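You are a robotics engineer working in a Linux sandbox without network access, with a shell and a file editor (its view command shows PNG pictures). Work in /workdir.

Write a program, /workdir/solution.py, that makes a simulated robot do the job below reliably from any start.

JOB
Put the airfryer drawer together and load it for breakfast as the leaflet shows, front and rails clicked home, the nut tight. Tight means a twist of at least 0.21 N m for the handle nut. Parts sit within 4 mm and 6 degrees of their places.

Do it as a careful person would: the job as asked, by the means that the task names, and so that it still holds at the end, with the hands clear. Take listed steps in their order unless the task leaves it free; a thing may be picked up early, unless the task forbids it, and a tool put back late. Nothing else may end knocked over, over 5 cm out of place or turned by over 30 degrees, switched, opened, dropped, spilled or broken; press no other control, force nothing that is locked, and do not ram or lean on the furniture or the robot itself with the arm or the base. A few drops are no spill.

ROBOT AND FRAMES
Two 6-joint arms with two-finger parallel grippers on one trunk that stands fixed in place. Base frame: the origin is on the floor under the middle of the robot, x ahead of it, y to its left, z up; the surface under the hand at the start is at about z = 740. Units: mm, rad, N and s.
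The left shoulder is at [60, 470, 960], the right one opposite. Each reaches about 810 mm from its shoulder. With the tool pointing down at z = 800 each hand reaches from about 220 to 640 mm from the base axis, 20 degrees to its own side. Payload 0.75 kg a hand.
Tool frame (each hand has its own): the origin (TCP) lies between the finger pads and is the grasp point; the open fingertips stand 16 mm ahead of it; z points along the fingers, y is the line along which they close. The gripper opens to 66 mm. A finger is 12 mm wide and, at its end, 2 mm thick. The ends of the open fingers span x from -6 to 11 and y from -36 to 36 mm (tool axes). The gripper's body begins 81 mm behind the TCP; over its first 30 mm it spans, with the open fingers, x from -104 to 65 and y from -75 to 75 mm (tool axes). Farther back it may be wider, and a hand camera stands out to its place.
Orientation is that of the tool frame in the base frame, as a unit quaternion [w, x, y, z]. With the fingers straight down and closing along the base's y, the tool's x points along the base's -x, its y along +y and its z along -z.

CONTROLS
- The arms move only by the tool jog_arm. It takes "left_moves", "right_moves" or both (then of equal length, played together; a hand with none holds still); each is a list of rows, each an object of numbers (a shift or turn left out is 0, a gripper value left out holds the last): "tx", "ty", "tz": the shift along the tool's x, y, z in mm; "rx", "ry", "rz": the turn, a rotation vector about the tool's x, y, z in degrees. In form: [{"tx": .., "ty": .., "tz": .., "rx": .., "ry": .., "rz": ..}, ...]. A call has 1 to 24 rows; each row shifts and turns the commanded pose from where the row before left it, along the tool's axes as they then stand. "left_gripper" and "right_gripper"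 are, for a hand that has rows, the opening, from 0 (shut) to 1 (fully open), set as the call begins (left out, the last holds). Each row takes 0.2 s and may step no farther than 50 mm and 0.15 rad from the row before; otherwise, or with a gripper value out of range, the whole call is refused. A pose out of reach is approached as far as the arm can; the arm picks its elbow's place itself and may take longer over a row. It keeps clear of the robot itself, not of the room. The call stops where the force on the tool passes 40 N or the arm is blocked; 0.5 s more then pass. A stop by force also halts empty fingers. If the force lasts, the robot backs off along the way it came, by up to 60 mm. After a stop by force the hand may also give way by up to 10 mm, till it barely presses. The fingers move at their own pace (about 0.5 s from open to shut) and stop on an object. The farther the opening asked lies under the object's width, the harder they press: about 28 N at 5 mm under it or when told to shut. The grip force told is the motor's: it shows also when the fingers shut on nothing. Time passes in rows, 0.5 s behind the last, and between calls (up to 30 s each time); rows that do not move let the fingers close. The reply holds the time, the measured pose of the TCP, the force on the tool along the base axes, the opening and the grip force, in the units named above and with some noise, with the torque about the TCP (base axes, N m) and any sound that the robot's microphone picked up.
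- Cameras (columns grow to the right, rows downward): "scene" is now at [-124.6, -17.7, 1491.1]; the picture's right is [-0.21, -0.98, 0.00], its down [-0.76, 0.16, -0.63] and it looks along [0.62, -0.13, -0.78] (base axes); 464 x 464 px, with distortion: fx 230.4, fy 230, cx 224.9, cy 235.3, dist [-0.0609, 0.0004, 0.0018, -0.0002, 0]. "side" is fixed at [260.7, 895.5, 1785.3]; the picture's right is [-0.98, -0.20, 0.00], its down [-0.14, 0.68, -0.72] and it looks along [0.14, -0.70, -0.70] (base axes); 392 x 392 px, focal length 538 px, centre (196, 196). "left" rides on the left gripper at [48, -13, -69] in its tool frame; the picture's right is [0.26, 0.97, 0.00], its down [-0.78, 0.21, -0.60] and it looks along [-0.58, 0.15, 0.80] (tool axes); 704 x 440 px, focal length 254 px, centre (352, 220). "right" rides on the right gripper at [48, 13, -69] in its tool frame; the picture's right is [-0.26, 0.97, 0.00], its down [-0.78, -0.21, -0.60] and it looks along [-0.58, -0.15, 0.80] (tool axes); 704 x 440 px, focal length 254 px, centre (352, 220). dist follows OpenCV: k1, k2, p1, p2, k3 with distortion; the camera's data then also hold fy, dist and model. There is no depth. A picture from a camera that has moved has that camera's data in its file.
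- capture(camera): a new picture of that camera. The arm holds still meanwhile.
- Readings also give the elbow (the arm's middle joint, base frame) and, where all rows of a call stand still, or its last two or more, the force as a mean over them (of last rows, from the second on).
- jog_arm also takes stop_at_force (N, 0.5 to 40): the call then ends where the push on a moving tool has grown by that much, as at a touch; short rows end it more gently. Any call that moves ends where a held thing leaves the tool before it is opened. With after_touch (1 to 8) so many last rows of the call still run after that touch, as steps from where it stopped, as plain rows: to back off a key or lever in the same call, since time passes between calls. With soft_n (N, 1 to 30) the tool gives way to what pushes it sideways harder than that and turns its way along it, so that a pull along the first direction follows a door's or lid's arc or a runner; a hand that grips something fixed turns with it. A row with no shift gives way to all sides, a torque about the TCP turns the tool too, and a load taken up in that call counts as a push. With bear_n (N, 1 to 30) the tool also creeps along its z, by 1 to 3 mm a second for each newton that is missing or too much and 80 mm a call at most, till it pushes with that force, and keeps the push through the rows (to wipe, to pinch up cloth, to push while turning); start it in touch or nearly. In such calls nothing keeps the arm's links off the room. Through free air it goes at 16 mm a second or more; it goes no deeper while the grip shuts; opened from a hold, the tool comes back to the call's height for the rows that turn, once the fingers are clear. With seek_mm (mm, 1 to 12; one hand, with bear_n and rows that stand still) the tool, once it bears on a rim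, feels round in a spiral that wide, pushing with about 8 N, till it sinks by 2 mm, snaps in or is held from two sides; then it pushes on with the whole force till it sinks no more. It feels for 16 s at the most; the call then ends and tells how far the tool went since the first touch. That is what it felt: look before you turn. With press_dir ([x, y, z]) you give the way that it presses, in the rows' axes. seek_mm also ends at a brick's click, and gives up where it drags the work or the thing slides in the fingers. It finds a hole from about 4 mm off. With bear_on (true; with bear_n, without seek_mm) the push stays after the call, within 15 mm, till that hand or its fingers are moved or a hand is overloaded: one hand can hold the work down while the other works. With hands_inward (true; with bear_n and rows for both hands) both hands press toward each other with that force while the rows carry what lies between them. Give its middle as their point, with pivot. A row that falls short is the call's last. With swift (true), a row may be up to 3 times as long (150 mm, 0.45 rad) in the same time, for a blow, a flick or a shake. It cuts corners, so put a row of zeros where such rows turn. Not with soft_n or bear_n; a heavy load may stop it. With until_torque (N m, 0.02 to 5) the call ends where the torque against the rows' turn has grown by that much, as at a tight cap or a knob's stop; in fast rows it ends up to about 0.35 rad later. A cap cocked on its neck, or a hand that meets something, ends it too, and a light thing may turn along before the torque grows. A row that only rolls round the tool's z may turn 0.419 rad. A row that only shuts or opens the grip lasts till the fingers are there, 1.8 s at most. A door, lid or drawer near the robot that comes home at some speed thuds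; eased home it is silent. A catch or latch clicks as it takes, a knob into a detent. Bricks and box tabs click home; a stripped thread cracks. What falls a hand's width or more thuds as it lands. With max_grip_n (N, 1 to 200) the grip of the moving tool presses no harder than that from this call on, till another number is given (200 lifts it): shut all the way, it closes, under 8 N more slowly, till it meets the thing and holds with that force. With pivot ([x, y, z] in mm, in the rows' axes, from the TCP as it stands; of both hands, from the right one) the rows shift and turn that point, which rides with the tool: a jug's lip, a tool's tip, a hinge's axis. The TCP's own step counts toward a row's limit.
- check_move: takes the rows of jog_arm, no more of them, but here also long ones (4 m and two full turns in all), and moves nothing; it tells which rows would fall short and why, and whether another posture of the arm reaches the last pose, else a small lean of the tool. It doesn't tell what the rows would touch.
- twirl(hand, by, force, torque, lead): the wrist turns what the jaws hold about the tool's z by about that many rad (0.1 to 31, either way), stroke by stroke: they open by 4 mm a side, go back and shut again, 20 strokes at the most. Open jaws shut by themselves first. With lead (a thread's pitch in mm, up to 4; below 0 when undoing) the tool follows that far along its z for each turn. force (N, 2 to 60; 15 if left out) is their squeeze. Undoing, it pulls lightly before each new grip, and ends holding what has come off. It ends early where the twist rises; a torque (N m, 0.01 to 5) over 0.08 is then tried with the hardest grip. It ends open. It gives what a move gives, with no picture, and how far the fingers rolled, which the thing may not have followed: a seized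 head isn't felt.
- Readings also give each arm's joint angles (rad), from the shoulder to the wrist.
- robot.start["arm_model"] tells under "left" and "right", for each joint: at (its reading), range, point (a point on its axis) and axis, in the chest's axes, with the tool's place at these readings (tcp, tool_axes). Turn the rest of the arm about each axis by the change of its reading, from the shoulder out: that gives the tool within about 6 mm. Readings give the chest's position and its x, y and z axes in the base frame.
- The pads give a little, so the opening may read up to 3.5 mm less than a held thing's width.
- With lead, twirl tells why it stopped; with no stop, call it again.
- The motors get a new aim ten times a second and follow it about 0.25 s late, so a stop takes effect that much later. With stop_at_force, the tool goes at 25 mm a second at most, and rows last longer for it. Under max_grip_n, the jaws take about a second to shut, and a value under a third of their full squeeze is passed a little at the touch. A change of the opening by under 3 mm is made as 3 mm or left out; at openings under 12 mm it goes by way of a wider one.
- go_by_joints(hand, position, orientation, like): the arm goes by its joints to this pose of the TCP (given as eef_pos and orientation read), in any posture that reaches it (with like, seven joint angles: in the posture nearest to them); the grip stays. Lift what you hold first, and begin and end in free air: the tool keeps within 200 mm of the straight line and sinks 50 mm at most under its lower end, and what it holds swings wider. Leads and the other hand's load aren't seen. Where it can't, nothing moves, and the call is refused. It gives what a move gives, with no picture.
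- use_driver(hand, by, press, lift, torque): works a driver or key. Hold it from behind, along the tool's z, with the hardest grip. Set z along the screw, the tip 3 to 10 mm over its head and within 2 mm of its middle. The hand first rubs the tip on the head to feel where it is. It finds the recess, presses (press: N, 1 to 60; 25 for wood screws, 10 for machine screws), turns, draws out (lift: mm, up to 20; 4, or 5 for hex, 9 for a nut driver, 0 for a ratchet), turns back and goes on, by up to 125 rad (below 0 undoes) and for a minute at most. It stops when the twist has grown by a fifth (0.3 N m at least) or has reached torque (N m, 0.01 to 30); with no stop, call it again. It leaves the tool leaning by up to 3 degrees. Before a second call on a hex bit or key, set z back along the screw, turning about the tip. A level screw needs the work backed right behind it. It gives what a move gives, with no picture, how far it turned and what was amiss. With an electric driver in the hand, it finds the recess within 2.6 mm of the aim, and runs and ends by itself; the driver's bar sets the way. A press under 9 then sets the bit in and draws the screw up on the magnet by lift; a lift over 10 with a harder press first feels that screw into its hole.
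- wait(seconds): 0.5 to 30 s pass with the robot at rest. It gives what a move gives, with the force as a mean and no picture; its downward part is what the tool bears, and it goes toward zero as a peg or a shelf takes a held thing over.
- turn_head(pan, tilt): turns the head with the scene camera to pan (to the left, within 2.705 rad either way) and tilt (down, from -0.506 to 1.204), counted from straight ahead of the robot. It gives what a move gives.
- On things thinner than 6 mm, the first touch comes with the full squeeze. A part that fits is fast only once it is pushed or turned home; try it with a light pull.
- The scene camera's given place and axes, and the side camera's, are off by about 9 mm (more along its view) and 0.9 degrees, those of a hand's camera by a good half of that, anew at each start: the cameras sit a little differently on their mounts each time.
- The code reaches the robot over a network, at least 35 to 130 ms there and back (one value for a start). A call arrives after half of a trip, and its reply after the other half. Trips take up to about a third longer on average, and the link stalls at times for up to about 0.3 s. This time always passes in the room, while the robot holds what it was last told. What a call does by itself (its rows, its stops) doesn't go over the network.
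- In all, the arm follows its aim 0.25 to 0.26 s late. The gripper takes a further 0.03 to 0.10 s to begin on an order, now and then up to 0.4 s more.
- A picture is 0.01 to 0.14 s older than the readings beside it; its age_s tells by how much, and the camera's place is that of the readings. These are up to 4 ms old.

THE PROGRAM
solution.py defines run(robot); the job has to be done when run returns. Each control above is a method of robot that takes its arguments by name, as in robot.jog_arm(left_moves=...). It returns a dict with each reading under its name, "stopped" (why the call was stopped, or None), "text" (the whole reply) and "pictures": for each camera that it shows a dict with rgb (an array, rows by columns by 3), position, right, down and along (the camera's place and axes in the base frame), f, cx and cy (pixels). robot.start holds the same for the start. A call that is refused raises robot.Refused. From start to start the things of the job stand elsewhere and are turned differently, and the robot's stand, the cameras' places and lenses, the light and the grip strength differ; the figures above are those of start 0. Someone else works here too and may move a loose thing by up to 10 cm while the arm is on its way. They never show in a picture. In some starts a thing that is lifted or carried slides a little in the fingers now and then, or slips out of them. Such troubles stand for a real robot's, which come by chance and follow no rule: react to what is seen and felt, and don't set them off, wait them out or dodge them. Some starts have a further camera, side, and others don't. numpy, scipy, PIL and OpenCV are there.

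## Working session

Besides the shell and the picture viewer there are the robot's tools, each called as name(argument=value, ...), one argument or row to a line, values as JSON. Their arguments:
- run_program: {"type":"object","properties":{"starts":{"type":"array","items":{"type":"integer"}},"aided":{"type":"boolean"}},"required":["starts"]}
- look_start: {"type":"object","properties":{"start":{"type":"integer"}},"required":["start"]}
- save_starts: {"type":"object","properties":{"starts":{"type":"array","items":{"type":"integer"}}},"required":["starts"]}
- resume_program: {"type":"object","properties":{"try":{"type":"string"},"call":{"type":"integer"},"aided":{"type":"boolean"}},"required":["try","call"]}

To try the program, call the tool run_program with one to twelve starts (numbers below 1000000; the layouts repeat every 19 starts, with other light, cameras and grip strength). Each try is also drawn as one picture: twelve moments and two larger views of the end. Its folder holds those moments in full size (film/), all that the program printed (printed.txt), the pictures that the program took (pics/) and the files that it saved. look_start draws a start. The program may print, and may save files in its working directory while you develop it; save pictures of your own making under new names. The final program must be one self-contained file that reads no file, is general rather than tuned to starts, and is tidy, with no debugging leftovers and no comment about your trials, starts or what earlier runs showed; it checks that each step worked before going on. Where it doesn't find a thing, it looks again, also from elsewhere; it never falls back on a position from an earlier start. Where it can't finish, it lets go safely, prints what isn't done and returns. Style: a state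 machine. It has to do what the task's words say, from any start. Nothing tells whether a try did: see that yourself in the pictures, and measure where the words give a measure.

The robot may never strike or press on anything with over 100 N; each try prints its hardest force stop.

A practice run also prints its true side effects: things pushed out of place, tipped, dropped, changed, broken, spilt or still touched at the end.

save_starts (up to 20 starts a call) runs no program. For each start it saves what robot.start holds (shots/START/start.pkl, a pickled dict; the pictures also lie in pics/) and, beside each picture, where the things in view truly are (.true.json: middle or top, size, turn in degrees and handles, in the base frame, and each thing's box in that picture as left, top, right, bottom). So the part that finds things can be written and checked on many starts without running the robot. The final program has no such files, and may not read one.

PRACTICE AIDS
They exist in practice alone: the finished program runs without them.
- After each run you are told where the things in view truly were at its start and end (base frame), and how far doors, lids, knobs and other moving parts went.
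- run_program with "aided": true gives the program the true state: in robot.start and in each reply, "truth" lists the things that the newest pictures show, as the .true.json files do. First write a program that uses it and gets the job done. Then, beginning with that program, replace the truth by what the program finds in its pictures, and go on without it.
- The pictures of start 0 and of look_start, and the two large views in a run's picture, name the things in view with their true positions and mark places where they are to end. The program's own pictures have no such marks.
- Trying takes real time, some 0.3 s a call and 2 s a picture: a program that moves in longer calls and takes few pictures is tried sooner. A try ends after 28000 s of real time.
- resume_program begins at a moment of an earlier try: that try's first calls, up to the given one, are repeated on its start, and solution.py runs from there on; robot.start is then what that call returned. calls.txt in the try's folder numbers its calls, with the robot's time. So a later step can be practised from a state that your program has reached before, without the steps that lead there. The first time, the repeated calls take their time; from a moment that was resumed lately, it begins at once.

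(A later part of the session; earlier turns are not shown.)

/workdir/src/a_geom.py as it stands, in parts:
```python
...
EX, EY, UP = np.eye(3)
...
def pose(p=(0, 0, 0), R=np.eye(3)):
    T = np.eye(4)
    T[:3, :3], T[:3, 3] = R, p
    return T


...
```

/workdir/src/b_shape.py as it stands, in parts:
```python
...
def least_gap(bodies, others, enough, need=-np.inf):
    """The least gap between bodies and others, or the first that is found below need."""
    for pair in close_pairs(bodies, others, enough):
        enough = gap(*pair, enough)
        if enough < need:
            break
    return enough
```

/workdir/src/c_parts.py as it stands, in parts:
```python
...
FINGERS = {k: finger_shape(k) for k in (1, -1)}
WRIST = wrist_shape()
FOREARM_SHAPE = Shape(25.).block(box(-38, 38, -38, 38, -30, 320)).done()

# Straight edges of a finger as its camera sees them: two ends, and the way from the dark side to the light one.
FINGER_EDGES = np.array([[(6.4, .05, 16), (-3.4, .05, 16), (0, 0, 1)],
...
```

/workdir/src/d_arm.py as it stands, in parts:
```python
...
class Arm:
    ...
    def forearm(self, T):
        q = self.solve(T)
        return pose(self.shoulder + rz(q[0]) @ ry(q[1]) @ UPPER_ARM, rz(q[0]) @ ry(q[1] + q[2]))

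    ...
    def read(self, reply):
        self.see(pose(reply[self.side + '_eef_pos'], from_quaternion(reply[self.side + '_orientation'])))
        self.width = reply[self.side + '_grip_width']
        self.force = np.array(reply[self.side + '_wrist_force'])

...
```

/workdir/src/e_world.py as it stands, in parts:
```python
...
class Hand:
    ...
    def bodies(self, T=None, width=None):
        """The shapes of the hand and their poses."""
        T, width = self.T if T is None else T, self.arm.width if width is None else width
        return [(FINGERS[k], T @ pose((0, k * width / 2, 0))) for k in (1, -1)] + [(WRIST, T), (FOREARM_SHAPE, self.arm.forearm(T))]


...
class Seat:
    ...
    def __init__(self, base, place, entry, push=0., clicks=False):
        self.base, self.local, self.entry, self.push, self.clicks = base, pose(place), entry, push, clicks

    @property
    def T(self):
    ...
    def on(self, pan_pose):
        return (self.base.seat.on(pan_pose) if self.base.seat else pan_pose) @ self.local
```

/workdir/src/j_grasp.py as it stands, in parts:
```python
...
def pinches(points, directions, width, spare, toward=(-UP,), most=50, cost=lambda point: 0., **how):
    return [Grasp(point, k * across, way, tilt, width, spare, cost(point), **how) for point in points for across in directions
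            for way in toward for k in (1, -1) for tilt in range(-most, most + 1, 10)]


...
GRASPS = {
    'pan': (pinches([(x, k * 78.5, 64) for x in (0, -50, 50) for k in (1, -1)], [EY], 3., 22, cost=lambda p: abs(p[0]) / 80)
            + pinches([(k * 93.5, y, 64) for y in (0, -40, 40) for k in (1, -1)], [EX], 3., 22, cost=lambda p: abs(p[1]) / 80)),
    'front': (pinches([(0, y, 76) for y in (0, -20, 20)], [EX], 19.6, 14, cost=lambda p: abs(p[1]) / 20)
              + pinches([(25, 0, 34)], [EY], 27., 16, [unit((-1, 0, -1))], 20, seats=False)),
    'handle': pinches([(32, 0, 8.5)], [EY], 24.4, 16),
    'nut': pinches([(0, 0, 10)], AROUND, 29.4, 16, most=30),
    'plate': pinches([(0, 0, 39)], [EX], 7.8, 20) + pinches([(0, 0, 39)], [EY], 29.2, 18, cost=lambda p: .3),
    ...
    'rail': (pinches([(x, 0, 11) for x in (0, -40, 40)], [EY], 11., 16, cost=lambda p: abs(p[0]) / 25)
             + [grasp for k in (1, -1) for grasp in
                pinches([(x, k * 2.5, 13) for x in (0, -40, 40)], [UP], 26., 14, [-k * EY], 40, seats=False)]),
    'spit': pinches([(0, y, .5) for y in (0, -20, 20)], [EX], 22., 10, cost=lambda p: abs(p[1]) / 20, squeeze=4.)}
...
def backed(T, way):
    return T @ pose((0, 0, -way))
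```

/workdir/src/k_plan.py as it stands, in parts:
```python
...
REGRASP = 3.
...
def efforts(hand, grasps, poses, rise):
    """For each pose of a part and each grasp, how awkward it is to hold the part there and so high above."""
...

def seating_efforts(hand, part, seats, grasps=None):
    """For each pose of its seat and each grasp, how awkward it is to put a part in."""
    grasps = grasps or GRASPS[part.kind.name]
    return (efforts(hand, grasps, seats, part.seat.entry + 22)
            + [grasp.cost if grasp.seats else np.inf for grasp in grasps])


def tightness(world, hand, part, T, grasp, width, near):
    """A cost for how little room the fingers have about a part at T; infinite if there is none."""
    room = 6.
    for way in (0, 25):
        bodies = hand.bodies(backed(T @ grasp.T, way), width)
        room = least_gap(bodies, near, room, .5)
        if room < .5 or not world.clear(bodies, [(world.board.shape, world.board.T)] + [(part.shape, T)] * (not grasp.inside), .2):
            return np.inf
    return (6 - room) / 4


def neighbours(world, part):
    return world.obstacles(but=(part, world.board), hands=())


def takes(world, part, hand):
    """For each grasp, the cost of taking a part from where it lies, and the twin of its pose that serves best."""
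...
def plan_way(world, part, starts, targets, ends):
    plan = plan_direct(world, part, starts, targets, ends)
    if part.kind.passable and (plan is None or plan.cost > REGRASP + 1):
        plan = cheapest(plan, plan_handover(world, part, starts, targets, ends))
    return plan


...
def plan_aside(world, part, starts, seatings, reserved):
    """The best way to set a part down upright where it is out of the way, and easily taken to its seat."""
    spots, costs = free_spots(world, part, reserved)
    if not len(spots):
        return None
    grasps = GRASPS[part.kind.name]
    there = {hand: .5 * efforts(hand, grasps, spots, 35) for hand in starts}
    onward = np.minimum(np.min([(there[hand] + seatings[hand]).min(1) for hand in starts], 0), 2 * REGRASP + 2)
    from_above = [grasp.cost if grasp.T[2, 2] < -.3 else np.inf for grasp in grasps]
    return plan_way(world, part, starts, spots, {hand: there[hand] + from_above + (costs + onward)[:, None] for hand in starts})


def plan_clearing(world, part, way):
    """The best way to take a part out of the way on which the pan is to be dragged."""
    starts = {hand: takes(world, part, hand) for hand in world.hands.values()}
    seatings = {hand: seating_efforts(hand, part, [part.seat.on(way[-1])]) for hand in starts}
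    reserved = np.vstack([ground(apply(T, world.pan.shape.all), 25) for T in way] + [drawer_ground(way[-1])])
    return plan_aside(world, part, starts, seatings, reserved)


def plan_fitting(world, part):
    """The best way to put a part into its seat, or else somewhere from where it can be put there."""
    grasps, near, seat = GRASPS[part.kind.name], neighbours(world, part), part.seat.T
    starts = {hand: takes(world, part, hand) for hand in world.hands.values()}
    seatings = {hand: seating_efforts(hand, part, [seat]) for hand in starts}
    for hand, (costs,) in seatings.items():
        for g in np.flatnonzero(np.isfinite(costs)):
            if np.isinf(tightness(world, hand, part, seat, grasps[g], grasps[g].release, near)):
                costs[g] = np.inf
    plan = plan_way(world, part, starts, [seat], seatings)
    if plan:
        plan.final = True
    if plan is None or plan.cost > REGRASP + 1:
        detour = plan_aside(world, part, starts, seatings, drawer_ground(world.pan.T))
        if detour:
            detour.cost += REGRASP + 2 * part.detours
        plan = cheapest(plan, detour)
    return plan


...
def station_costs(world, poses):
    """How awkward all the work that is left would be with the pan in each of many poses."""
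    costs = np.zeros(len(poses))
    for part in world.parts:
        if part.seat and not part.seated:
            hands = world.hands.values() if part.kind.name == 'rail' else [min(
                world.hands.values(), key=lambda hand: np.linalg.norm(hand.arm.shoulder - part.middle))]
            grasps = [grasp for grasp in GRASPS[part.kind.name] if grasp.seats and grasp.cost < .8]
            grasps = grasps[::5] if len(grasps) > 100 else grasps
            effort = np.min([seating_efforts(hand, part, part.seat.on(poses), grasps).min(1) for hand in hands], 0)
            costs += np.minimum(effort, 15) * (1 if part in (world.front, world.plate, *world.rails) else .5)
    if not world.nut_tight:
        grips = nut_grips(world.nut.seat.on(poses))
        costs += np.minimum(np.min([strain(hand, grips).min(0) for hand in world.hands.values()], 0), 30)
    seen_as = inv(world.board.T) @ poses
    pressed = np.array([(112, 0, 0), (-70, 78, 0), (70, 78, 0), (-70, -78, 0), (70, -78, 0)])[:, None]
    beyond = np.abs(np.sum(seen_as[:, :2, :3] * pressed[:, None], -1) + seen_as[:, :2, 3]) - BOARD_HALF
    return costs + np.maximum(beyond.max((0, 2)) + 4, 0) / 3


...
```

```bash
cd /workdir; python3 - <<'EOF'
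s=open('src/j_grasp.py').read()
s=s.replace("""    'handle': pinches([(32, 0, 8.5)], [EY], 24.4, 16),
""","""    'handle': pinches([(32, 0, 9), (32, 0, 13)], [EY], 24.4, 16, cost=lambda p: (p[2] - 9) / 6),
""")
s=s.replace("""             + [grasp for k in (1, -1) for grasp in
""","""             + pinches([(0, 0, 14)], [EY], 11., 9, cost=lambda p: 1.)
             + [grasp for k in (1, -1) for grasp in
""")
open('src/j_grasp.py','w').write(s)
s=open('src/k_plan.py').read()
a=s.index("def seating_efforts");b=s.index("def tightness")
s=s[:a]+'''def try_seats(world):
    """Notes for each seat the cost of each grasp, by the room that the parts before it leave to the fingers."""
    near = [(world.pan.shape, np.eye(4))]
    for part in world.leaflet:
        T, costs = part.seat.on(np.eye(4)), []
        for grasp in GRASPS[part.kind.name]:
            room = min(least_gap(hand_bodies(backed(T @ grasp.T, way), grasp.release), near, 6., 1.) for way in (0, 25))
            costs.append(grasp.cost + (6 - room) / 4 if grasp.seats and room >= 1 else np.inf)
        part.seat.costs = np.array(costs)
        near.append((part.shape, T))


def seating_efforts(hand, part, seats, most=np.inf):
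    """For each pose of its seat and each grasp up to some cost, how awkward it is to put a part in."""
    grasps, usable = GRASPS[part.kind.name], np.flatnonzero(part.seat.costs < most)
    costs = np.full((len(seats), len(grasps)), np.inf)
    costs[:, usable] = efforts(hand, [grasps[g] for g in usable], seats, part.seat.entry + 22)
    return costs + part.seat.costs


'''+s[b:]
s=s.replace("""            grasps = [grasp for grasp in GRASPS[part.kind.name] if grasp.seats and grasp.cost < .8]
            grasps = grasps[::5] if len(grasps) > 100 else grasps
            effort = np.min([seating_efforts(hand, part, part.seat.on(poses), grasps).min(1) for hand in hands], 0)
            costs += np.minimum(effort, 15) * (1 if part in (world.front, world.plate, *world.rails) else .5)
""","""            most = part.seat.costs.min() + 1.05
            effort = np.min([seating_efforts(hand, part, part.seat.on(poses), most).min(1) for hand in hands], 0)
            costs += np.minimum(effort - part.seat.costs.min(), 12) * (1.5 if part.seat.push else 1)
""")
s=s.replace("""    grasps, near, seat = GRASPS[part.kind.name], neighbours(world, part), part.seat.T
    starts = {hand: takes(world, part, hand) for hand in world.hands.values()}
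    seatings = {hand: seating_efforts(hand, part, [seat]) for hand in starts}
    for hand, (costs,) in seatings.items():
        for g in np.flatnonzero(np.isfinite(costs)):
            if np.isinf(tightness(world, hand, part, seat, grasps[g], grasps[g].release, near)):
                costs[g] = np.inf
    plan = plan_way(world, part, starts, [seat], seatings)
""","""    starts = {hand: takes(world, part, hand) for hand in world.hands.values()}
    seatings = {hand: seating_efforts(hand, part, [part.seat.T]) for hand in starts}
    plan = plan_way(world, part, starts, [part.seat.T], seatings)
""")
s=s.replace("""    if plan is None or plan.cost > REGRASP + 1:
        detour""","""    if plan is None or plan.cost > REGRASP + min(costs.min() for costs in seatings.values()) + 1:
        detour""")
s=s.replace("""    onward = np.minimum(np.min([(there[hand] + seatings[hand]).min(1) for hand in starts], 0), 2 * REGRASP + 2)
""","""    onward = np.min([(there[hand] + seatings[hand]).min(1) for hand in starts], 0)
    onward = np.minimum(onward, min(costs.min() for costs in seatings.values()) + 2 * REGRASP)
""")
s=s.replace("""    return plan_aside(world, part, starts, seatings, reserved)
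""","""    return plan_aside(world, part, starts, {hand: np.minimum(costs, 20) for hand, costs in seatings.items()}, reserved)
""")
open('src/k_plan.py','w').write(s)
s=open('src/e_world.py').read()
s=s.replace("""        return [(FINGERS[k], T @ pose((0, k * width / 2, 0))) for k in (1, -1)] + [(WRIST, T), (FOREARM_SHAPE, self.arm.forearm(T))]
""","""        return hand_bodies(T, width) + [(FOREARM_SHAPE, self.arm.forearm(T))]
""")
s=s.replace("self.base, self.local, self.entry, self.push, self.clicks = base, pose(place), entry, push, clicks\n","self.base, self.local, self.entry, self.push, self.clicks = base, pose(place), entry, push, clicks\n        self.costs = None\n")
open('src/e_world.py','w').write(s)
s=open('src/c_parts.py').read()
s=s.replace("""# Straight edges of a finger""","""
def hand_bodies(T, width):
    return [(FINGERS[k], T @ pose((0, k * width / 2, 0))) for k in (1, -1)] + [(WRIST, T)]


# Straight edges of a finger""")
open('src/c_parts.py','w').write(s)
s=open('dev/plan0.py').read()
s=s.replace("    return w\n","    if not COSTS: t0=time.time();try_seats(w);COSTS.extend(p.seat.costs for p in w.leaflet);print(round(time.time()-t0,1),[(p.name,int(np.isfinite(p.seat.costs).sum()),round(float(p.seat.costs.min()),1)) for p in w.leaflet])\n    for p,c in zip(w.leaflet,COSTS): p.seat.costs=c\n    return w\nCOSTS=[]\n",1)
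open('dev/plan0.py','w').write(s)
EOF
cd dev; cat > pall.sh <<'EOF'
export OMP_NUM_THREADS=1 OPENBLAS_NUM_THREADS=1; (python3 plan0.py 0 1 2 3 4 5 6 7 8 9 > /tmp/a.txt; cp ../view/s.png ../view/s1.png) & sleep 5; python3 plan0.py 10 11 12 13 14 15 16 17 18 > /tmp/b.txt; wait; cat /tmp/a.txt; tail -n +2 /tmp/b.txt
EOF
bash pall.sh | sed 's/ | /|/g'
```

```text
3.9 [('front', 30, 0.9), ('handle', 36, 0.0), ('nut', 31, 0.0), ('plate', 27, 0.0), ('teal mould', 50, 0.0), ('teal mould', 42, 0.0), ('orange mould', 42, 0.0), ('orange mould', 50, 0.0), ('rail', 72, 0.0), ('rail', 73, 0.0), ('spit', 64, 0.0), ('spit', 56, 0.0), ('spit', 56, 0.0), ('spit', 56, 0.0)]
0 5+4s rail 1.6 r0(586,-491,-87)|rail 4.1 r20>0(346,256,151)|pull r-10 (495,-99,-90)>(375,-59,-150)|front 2.1 r0|handle 0.0 r0|nut 0.0 r0|plate 0.6 l-20|tm 0.6 l-20|tm 0.2 l-10|om 0.2 r10|om 0.2 l-10|rail 0.0 r0|rail 0.1 l0|spit 0.5 r10|spit 0.2 r0|spit 0.2 r0|spit 0.3 r10
1 4+3s rail 1.9 r0(344,-334,-91)|rail 1.4 l-10(461,360,-177)|pull r10 (545,-49,-90)>(445,-9,180)|front 2.3 r0|handle 1.0 r-10|nut 0.0 r0|plate 0.5 l-20|tm 1.0 l-20|tm 0.8 l-10|om 0.7 l0|om 0.1 l-10|rail 0.1 r0|rail 0.1 l-10|spit 2.0 r30|spit 1.5 r20|spit 0.8 r10|spit 0.6 r10
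2 6+2s tm 0.5 l0(443,211,-71)|rail 0.8 r0(460,-197,135)|rail 1.9 l-30(384,246,-92)|pull r0 (596,-132,131)>(436,8,176)|front 2.5 r0|handle 0.1 r0|nut 0.1 r0|plate 0.7 l-20|tm 0.5 l-20|tm 0.4 l-10|om 0.4 l0|om 0.1 l-10|rail 0.1 r0|rail 0.0 l0|spit 2.0 r30|spit 1.7 r20|spit 1.1 r10|spit 0.8 r10
3 6+3s rail 2.9 l-40(528,278,32)|rail 4.3 l-30>0(410,-264,116)|pull r-20 (624,-144,96)>(444,-24,21)...|pull r0 (444,-24,21)>(424,-4,-69)|front 1.9 r0|handle 0.7 r20|nut 0.0 r0|plate 0.6 l-20|tm 0.0 l0|tm 0.3 l-10|om 0.5 l-20|om 0.3 l-10|rail 0.6 l-20|rail 0.1 r0|spit 1.4 r-20|spit 0.7 r-10|spit 0.2 r-10|spit 0.1 r-10
4 4+4s rail 2.9 r0(586,-491,-87)|rail 0.5 l-20(522,284,2)|pull r0 (495,-99,-90)>(375,1,-75)|front 1.8 r0|handle 0.0 r0|nut 0.0 r0|plate 0.5 l-10|tm 0.0 l0|tm 0.1 l10|om 0.1 l-10|om 0.2 l0|rail 1.4 r-30|rail 0.1 l0|spit 1.8 r-10|spit 0.4 r-10|spit 0.2 r0|spit 0.0 r0
5 5+3s rail 3.2 r-10(621,-393,-87)|rail 3.6 r-20>0(522,208,139)|pull r-20 (550,-15,178)>(430,-15,-167)|front 2.3 r0|handle 0.4 r10|nut 0.0 r0|plate 0.4 l-20|tm 0.6 l-20|tm 0.3 l-10|om 0.6 l0|om 0.1 l-10|rail 0.2 r0|rail 0.0 l0|spit 2.3 r30|spit 1.2 r10|spit 0.5 r10|spit 0.4 r10
6 5+4s rail 0.6 r0(628,-494,-87)|rail 1.1 r0(338,-431,91)|pull r-10 (557,-141,-86)>(417,-61,-146)|front 2.0 r0|handle 0.0 r0|nut 0.0 r0|plate 4.3 l-20(550,201,-75)|plate 0.7 l-20|tm 0.3 r-10|tm 0.5 l-10|om 0.1 r10|om 0.5 l-10|rail 0.2 r0|rail 0.2 r-10|spit 2.4 r30|spit 0.4 r10|spit 0.2 r0|spit 0.2 r0
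7 9+3s om 0.5 l0(496,200,-115)|rail 6.2 r10>10(393,216,-130)|rail 0.8 r0(344,-482,-93)|pull r0 (601,-207,-163)>(421,-7,-73)|front 1.8 r0|handle 0.1 r0|nut 0.0 r0|plate 3.7 l-30|tm 0.0 l0|tm 0.2 l-10|om 0.5 l-20|om 0.3 l-10|rail 0.8 l-20|rail 0.1 r0|spit 1.6 r-20|spit 0.6 r-10|spit 0.2 r-10|spit 0.1 r-10
8 6+3s rail 1.1 r-20(623,-358,-87)|rail 0.1 l0(516,233,-178)|pull l20 (612,67,-102)>(432,7,-177)...|front 2.5 r0|handle 0.0 r0|nut 0.0 r0|plate 0.3 l-20|tm 0.5 l-20|tm 0.3 l-10|om 0.3 l10|om 0.1 l-10|rail 0.3 r-10|rail 0.0 l0|spit 2.2 r30|spit 1.5 r-20|spit 0.9 r10|spit 0.6 r10
9 11+4s tm 0.6 l0(487,194,-99)|rail 0.9 r10(411,-271,116)|rail 6.5 r0>20(453,236,-161)|pull r-10 (619,-122,108)>(439,-2,168)|front 2.6 r0|handle 0.2 r10|nut 0.2 r0|plate 0.8 l-20|tm 0.6 l-20|tm 1.0 l-10|om 0.5 l0|om 0.1 l-10|rail 0.1 r0|rail 0.1 l-10|spit 1.5 r20|spit 1.5 r20|spit 1.1 r10|spit 1.0 r10
10 6+4s rail 0.3 r0(586,-441,-87)|rail 0.1 l-10(476,159,139)|pull r-10 (539,-79,60)>(399,-19,180)|front 2.2 r0|handle 1.4 r20|nut 0.0 r0|plate 0.4 l-20|tm 0.6 l-20|tm 0.3 l-10|om 0.3 l10|om 0.1 l-10|rail 0.1 r0|rail 0.0 l0|spit 1.0 r20|spit 0.7 r10|spit 0.6 r10|spit 0.7 r10
11 7+3s rail 4.8 l-30>0(347,-327,84)|rail 0.1 l-10(578,343,-178)|pull r-20 (575,-44,72)>(435,-4,162)|front 2.9 r0|handle 0.3 r0|nut 0.5 r0|plate 0.6 l-20|tm 0.9 l-20|tm 1.6 l0|om 0.6 l0|om 0.1 l-10|rail 0.0 r0|rail 0.1 l-10|spit 1.2 r-20|spit 1.5 r10|spit 1.2 r10|spit 1.1 r10
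12 4+4s rail 0.6 r-10(585,-385,-87)|rail 0.3 l0(410,234,82)|pull l-20 (553,20,-177)>(413,-0,-177)|front 2.1 r0|handle 0.0 r0|nut 0.0 r0|plate 0.3 l-10|tm 0.4 l-10|tm 0.2 l-10|om 0.2 l10|om 0.1 l-10|rail 0.0 r0|rail 0.0 l0|spit 1.6 r20|spit 1.1 r10|spit 0.6 r10|spit 0.6 r10
13 7+3s om 0.5 l0(477,195,-108)|rail 3.2 l40(388,183,66)|rail 0.8 r0(344,-432,-93)|pull r0 (611,-138,168)>(431,2,-72)|front 1.9 r0|handle 0.0 r0|nut 0.0 r0|plate 3.7 l-30|tm 0.0 l0|tm 0.2 l-10|om 0.5 l-20|om 0.3 l-10|rail 0.8 l-20|rail 0.1 r0|spit 1.8 r-20|spit 1.3 r-20|spit 0.4 r-10|spit 0.1 r-10
14 6+3s rail 3.7 l-40(433,209,-114)|rail 0.9 r0(629,-483,89)|pull r-20 (629,-133,-89)>(429,-33,-74)|front 1.8 r0|handle 0.2 r10|nut 0.0 r0|plate 1.0 l-20|tm 0.1 l-10|tm 0.8 l-10|om 1.1 l-20|om 0.5 l-10|rail 1.2 l-30|rail 0.2 r0|spit 0.9 r-10|spit 0.3 r-10|spit 0.1 r-10|spit 0.0 r0
15 9+3s tm 0.9 l0(546,381,-85)|rail 1.4 r-10(359,-342,91)|rail 0.9 l-10(418,347,175)|pull r20 (569,-40,77)>(449,-0,167)...|pull r-10 (449,-0,167)>(449,-0,-178)|front 2.4 r0|handle 0.3 r0|nut 0.0 r0|plate 0.4 l-20|tm 0.8 l-20|tm 0.6 l-10|om 0.6 l0|om 0.1 l-10|rail 0.2 r0|rail 0.1 l0|spit 2.5 r30|spit 1.8 r20|spit 1.0 r10|spit 0.6 r10
16 9+6s front 4.7 r0(461,-124,-80)|rail 6.6 r-20>0(392,325,-49)|rail 1.7 l0(390,470,149)|pull l10 (623,142,-88)>(443,22,167)|front 2.9 r-10|handle 0.6 r0|nut 0.8 r-10|plate 0.4 l-20|tm 0.4 l-20|tm 0.6 l-10|om 0.3 l0|om 0.1 l-10|rail 1.3 l30|rail 0.1 l0|NO PLAN spit|spit 1.5 r-20|spit 1.1 r-20|spit 1.1 r-10
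17 8+4s tm 0.1 l0(356,292,-5)|rail 3.4 l-30(514,247,74)|rail 1.3 r0(384,-209,-55)|pull r-10 (584,-104,0)>(424,-4,-75)|front 1.8 r0|handle 0.5 r20|nut 0.0 r0|plate 1.2 l-20|tm 0.0 l0|tm 0.2 l-10|om 0.5 l-20|om 0.3 l-10|rail 0.9 l-30|rail 0.0 r0|spit 1.7 r-20|spit 0.8 r-10|spit 0.2 r-10|spit 0.1 r-10
18 4+4s rail 0.4 r-10(592,-346,-87)|rail 0.0 l0(335,328,-149)|pull l-10 (542,48,-175)>(402,8,170)|front 2.3 r0|handle 0.1 r0|nut 0.1 r0|plate 0.1 l-10|tm 0.2 l-10|tm 0.2 l-10|om 0.1 l10|om 0.1 l-10|rail 0.1 r0|rail 0.0 l0|spit 1.1 r-20|spit 1.0 r-10|spit 0.7 r-10|spit 1.0 r10
```

```bash
cd /workdir; ls; wc -l src/*.py dev/*.py
```

```text
dev
pics
runs
shots
solution.py
src
start0
view
    99 src/a_geom.py
   152 src/b_shape.py
   140 src/c_parts.py
   165 src/d_arm.py
   176 src/e_world.py
   221 src/f_sight.py
   101 src/g_world.py
   282 src/h_find.py
   140 src/i_move.py
    53 src/j_grasp.py
   310 src/k_plan.py
    91 src/l_hands.py
     7 dev/build.py
    22 dev/col.py
     7 dev/crop.py
    22 dev/det0.py
    27 dev/det1.py
   102 dev/ex.py
    21 dev/fin0.py
    71 dev/fin1.py
    84 dev/fit0.py
    10 dev/fit1.py
    17 dev/kin0.py
    32 dev/kin1.py
    27 dev/kin2.py
    13 dev/kin3.py
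    26 dev/lay.py
    13 dev/leaf.py
    56 dev/lib.py
    39 dev/ov0.py
    52 dev/plan0.py
    10 dev/plot.py
    23 dev/servo0.py
    23 dev/servo1.py
    10 dev/servo2.py
    49 dev/shapes0.py
    12 dev/sheet.py
     9 dev/show.py
    24 dev/stat0.py
    18 dev/t_collect.py
    10 dev/t_front.py
    13 dev/t_handle.py
    74 dev/t_log.py
    19 dev/t_nut.py
    19 dev/t_nut2.py
    11 dev/t_pan.py
    12 dev/t_servo.py
    17 dev/tmp.py
  2931 total
```

```bash
cd /workdir; cat src/a_geom.py src/b_shape.py
```

```text
import heapq
import itertools

import cv2
import numpy as np
from scipy.spatial import ConvexHull
from scipy.spatial.transform import Rotation

DEG = np.pi / 180
EX, EY, UP = np.eye(3)


# ---------------------------------------------------------------- poses

def rot(v):
    """Rotation matrix of a rotation vector."""
    return cv2.Rodrigues(np.asarray(v, float))[0]


def rotvec(R):
    """Rotation vector of a rotation matrix."""
    v = np.array([R[2, 1] - R[1, 2], R[0, 2] - R[2, 0], R[1, 0] - R[0, 1]]) / 2
    s, c = np.linalg.norm(v), (np.trace(R) - 1) / 2
    if s < 1e-5 and c < 0:
        return cv2.Rodrigues(np.ascontiguousarray(R))[0].ravel()
    return v * (np.arctan2(s, c) / s) if s > 1e-12 else v


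def rx(a):
    c, s = np.cos(a), np.sin(a)
    return np.array([[1, 0, 0], [0, c, -s], [0, s, c]])


def ry(a):
    c, s = np.cos(a), np.sin(a)
    return np.array([[c, 0, s], [0, 1, 0], [-s, 0, c]])


def rz(a):
    c, s = np.cos(a), np.sin(a)
    return np.array([[c, -s, 0], [s, c, 0], [0, 0, 1]])


def pose(p=(0, 0, 0), R=np.eye(3)):
    T = np.eye(4)
    T[:3, :3], T[:3, 3] = R, p
    return T


def inv(T):
    return pose(-T[:3, :3].T @ T[:3, 3], T[:3, :3].T)


def apply(T, points):
    return np.asarray(points, float) @ T[:3, :3].T + T[:3, 3]


def nudge(T, d):
    """T shifted by d[:3] and turned about its own origin by d[3:], both along the base's axes."""
    return pose(T[:3, 3] + d[:3], rot(d[3:]) @ T[:3, :3])


def between(A, B):
    """The nudge that takes A to B."""
    return np.r_[B[:3, 3] - A[:3, 3], rotvec(B[:3, :3] @ A[:3, :3].T)]


def skew(v):
    return np.array([[0, -v[2], v[1]], [v[2], 0, -v[0]], [-v[1], v[0], 0]])


def unit(v):
    v = np.asarray(v, float)
    return v / np.maximum(np.linalg.norm(v, axis=-1, keepdims=True), 1e-12)


def wrap(a, period=2 * np.pi):
    return (a + period / 2) % period - period / 2


def yaw_of(T):
    return np.arctan2(T[1, 0], T[0, 0])


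def square_up(M):
    """The rotation matrix nearest to M."""
    U, _, V = np.linalg.svd(M)
    return U @ V


def from_quaternion(q):
    q = unit(q)
    return np.eye(3) + 2 * q[0] * skew(q[1:]) + 2 * skew(q[1:]) @ skew(q[1:])


def to_quaternion(R):
    v = rotvec(R)
    a = np.linalg.norm(v)
    return [float(x) for x in (np.cos(a / 2), *(unit(v) * np.sin(a / 2)))]
# ---------------------------------------------------------------- shapes

def box(x0, x1, y0, y1, z0, z1):
    return np.array(list(itertools.product((x0, x1), (y0, y1), (z0, z1))), float)


def ring(r, z, x=0., y=0., n=28):
    a = np.arange(n) * 2 * np.pi / n
    return np.c_[x + r * np.cos(a), y + r * np.sin(a), np.full(n, float(z))]


def lathe(*steps, x=0., y=0., n=28):
    return np.vstack([ring(r, z, x, y, n) for r, z in steps])


def round_rectangle(a, b, r, z, n=5):
    t = np.linspace(0, np.pi / 2, n)
    return np.vstack([np.c_[sx * (a - r) + r * np.cos(t + k * np.pi / 2), sy * (b - r) + r * np.sin(t + k * np.pi / 2),
                            np.full(n, float(z))] for k, (sx, sy) in enumerate(((1, 1), (-1, 1), (-1, -1), (1, -1)))])


def rectangle(x0, x1, y0, y1, z):
    return np.array([(x0, y0, z), (x1, y0, z), (x1, y1, z), (x0, y1, z)], float)


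def planes_of(points):
    eq = ConvexHull(points).equations
    return eq[np.unique(np.round(eq, 4), axis=0, return_index=True)[1]]


def hull_edges(points):
    """The edges of a convex solid: two ends and the normals of two faces."""
    points = np.asarray(points, float)
    hull = ConvexHull(points)
    for f, (corners, beside) in enumerate(zip(hull.simplices, hull.neighbors)):
        for k, g in enumerate(beside):
            n1, n2 = hull.equations[f, :3], hull.equations[g, :3]
            if g > f and n1 @ n2 < .99999:
                yield (*points[np.sort(np.delete(corners, k))], n1, n2)


class Shape:
    """A part as convex solids that hide what lies behind them, and as edges sampled in points.

    Each sample has the normals of its two faces, and a tone: -1 where the part is darker than what
    lies beyond the edge, 1 where it is lighter, 0 where either may be."""

    def __init__(self, step=3.):
        self.step, self.solids, self.corners, self.skin, self.rows, self.views = step, [], [], [], [], {}

    def _sample(self, a, b, n1, n2, sharp, tone, weight):
        length = np.linalg.norm(b - a)
        n = max(1, int(round(length / self.step)))
        for k in range(n):
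            self.rows.append(np.r_[a + (b - a) * (k + .5) / n, (b - a) / length, n1, n2, sharp, tone, weight, length / n])

    def block(self, points):
        """A convex solid whose edges aren't looked for."""
        self.solids.append(planes_of(points))
        self.corners.append(np.asarray(points, float))
        self.skin += [np.linspace(a, b, int(np.linalg.norm(b - a) / self.step) + 2) for a, b, _, _ in hull_edges(points)]
        return self

    def outline(self, points, tone=0, crease=.5, weight=1.):
        """The edges of a convex solid that hides nothing."""
        for a, b, n1, n2 in hull_edges(points):
            self._sample(a, b, n1, n2, crease * (n1 @ n2 < .6), tone, weight)
        return self

    def solid(self, points, **how):
        return self.block(points).outline(points, **how)

    def mark(self, loop, normal=UP, tone=0, weight=1.):
        """A convex loop on a face: a hole's rim or a patch of another colour."""
        loop, normal = np.asarray(loop, float), np.asarray(normal, float)
        for a, b in zip(loop, np.roll(loop, -1, 0)):
            out = unit(np.cross(b - a, normal))
            out *= np.sign(out @ (a - loop.mean(0)))
            self._sample(a, b, normal, out, -1, tone, weight)
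        return self

    def done(self):
        rows = np.array(self.rows).reshape(-1, 16)
        buried = np.zeros(len(rows), bool)
        for eq in self.solids:
            for own, other in ((rows[:, 6:9], rows[:, 9:12]), (rows[:, 9:12], rows[:, 6:9])):
                beyond = rows[:, :3] + .6 * unit(other - own * np.sum(own * other, 1, keepdims=True)) - .03 * own
                depth = (beyond @ eq[:, :3].T + eq[:, 3]).max(1)
                flush = (depth < 0) & (((beyond + .15 * own) @ eq[:, :3].T + eq[:, 3]).max(1) > 0)
                buried |= flush & (rows[:, 12] >= 0)
            buried |= (rows[:, :3] @ eq[:, :3].T + eq[:, 3]).max(1) < -.1
        rows = rows[~buried]
        self.point, self.along, self.n1, self.n2 = (rows[:, k:k + 3] for k in (0, 3, 6, 9))
        self.sharp, self.tone, self.weight, self.length = rows[:, 12:].T
        self.balls = [(c.mean(0), np.linalg.norm(c - c.mean(0), axis=1).max()) for c in self.corners]
        self.all, skin = np.vstack(self.corners), np.vstack(self.skin)
        self.skin = skin[np.unique(np.round(skin / (.6 * self.step)), axis=0, return_index=True)[1]]
        self.low, self.high = self.all.min(0), self.all.max(0)
        self.centre, self.half = (self.low + self.high) / 2, (self.high - self.low) / 2
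        self.radius = np.linalg.norm(self.all - self.centre, axis=1).max()
        return self

    def hides(self, eye, points, margin=-.25):
        """Which points lie behind this shape as seen from eye (all in the shape's frame)."""
        hidden = np.zeros(len(points), bool)
        ray = points - eye
        way = unit(ray)
        for eq, (centre, radius) in zip(self.solids, self.balls):
            near = np.flatnonzero(np.linalg.norm(np.cross(way, centre - eye), axis=1) < radius + abs(margin))
            if len(near):
                start, slope = eq[:, :3] @ eye + eq[:, 3] - margin, ray[near] @ eq[:, :3].T
                t = -start / np.where(np.abs(slope) < 1e-9, 1e-9, slope)
                enter = np.where(slope <= -1e-9, t, 0).max(1)
                leave = np.where(slope > -1e-9, t, 1).min(1)
                hidden[near] |= np.maximum(enter, 0) < np.minimum(leave, 1)
        return hidden

    def distance(self, points):
        """About how far points (in the shape's frame) lie outside it."""
        return np.min([(points @ eq[:, :3].T + eq[:, 3]).max(1) for eq in self.solids], axis=0)


def gap(a, A, b, B, enough=30.):
    """About how far two shapes at the poses A and B are apart, or at least enough."""
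    least, T = enough, inv(B) @ A
    if np.linalg.norm(np.maximum(np.abs(apply(T, a.centre) - b.centre) - b.half, 0)) < a.radius + enough:
        for one, other, T in ((a, b, T), (b, a, inv(T))):
            if np.all(np.abs(apply(T, one.centre) - other.centre) < other.half + np.abs(T[:3, :3]) @ one.half + least):
                points = apply(T, one.skin)
                points = points[np.all(np.abs(points - other.centre) < other.half + max(least, 0), 1)]
                if len(points):
                    least = min(least, other.distance(points).min())
    return least


def close_pairs(bodies, others, enough):
    """The pairs of bodies whose bounding balls come nearer than enough."""
    if len(others):
        centres = np.array([T[:3, :3] @ shape.centre + T[:3, 3] for shape, T in others])
        radii = np.array([shape.radius for shape, _ in others]) + enough
        for shape, T in bodies:
            for k in np.flatnonzero(np.linalg.norm(centres - apply(T, shape.centre), axis=1) < radii + shape.radius):
                yield (shape, T, *others[k])


def least_gap(bodies, others, enough, need=-np.inf):
    """The least gap between bodies and others, or the first that is found below need."""
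    for pair in close_pairs(bodies, others, enough):
        enough = gap(*pair, enough)
        if enough < need:
            break
    return enough
```

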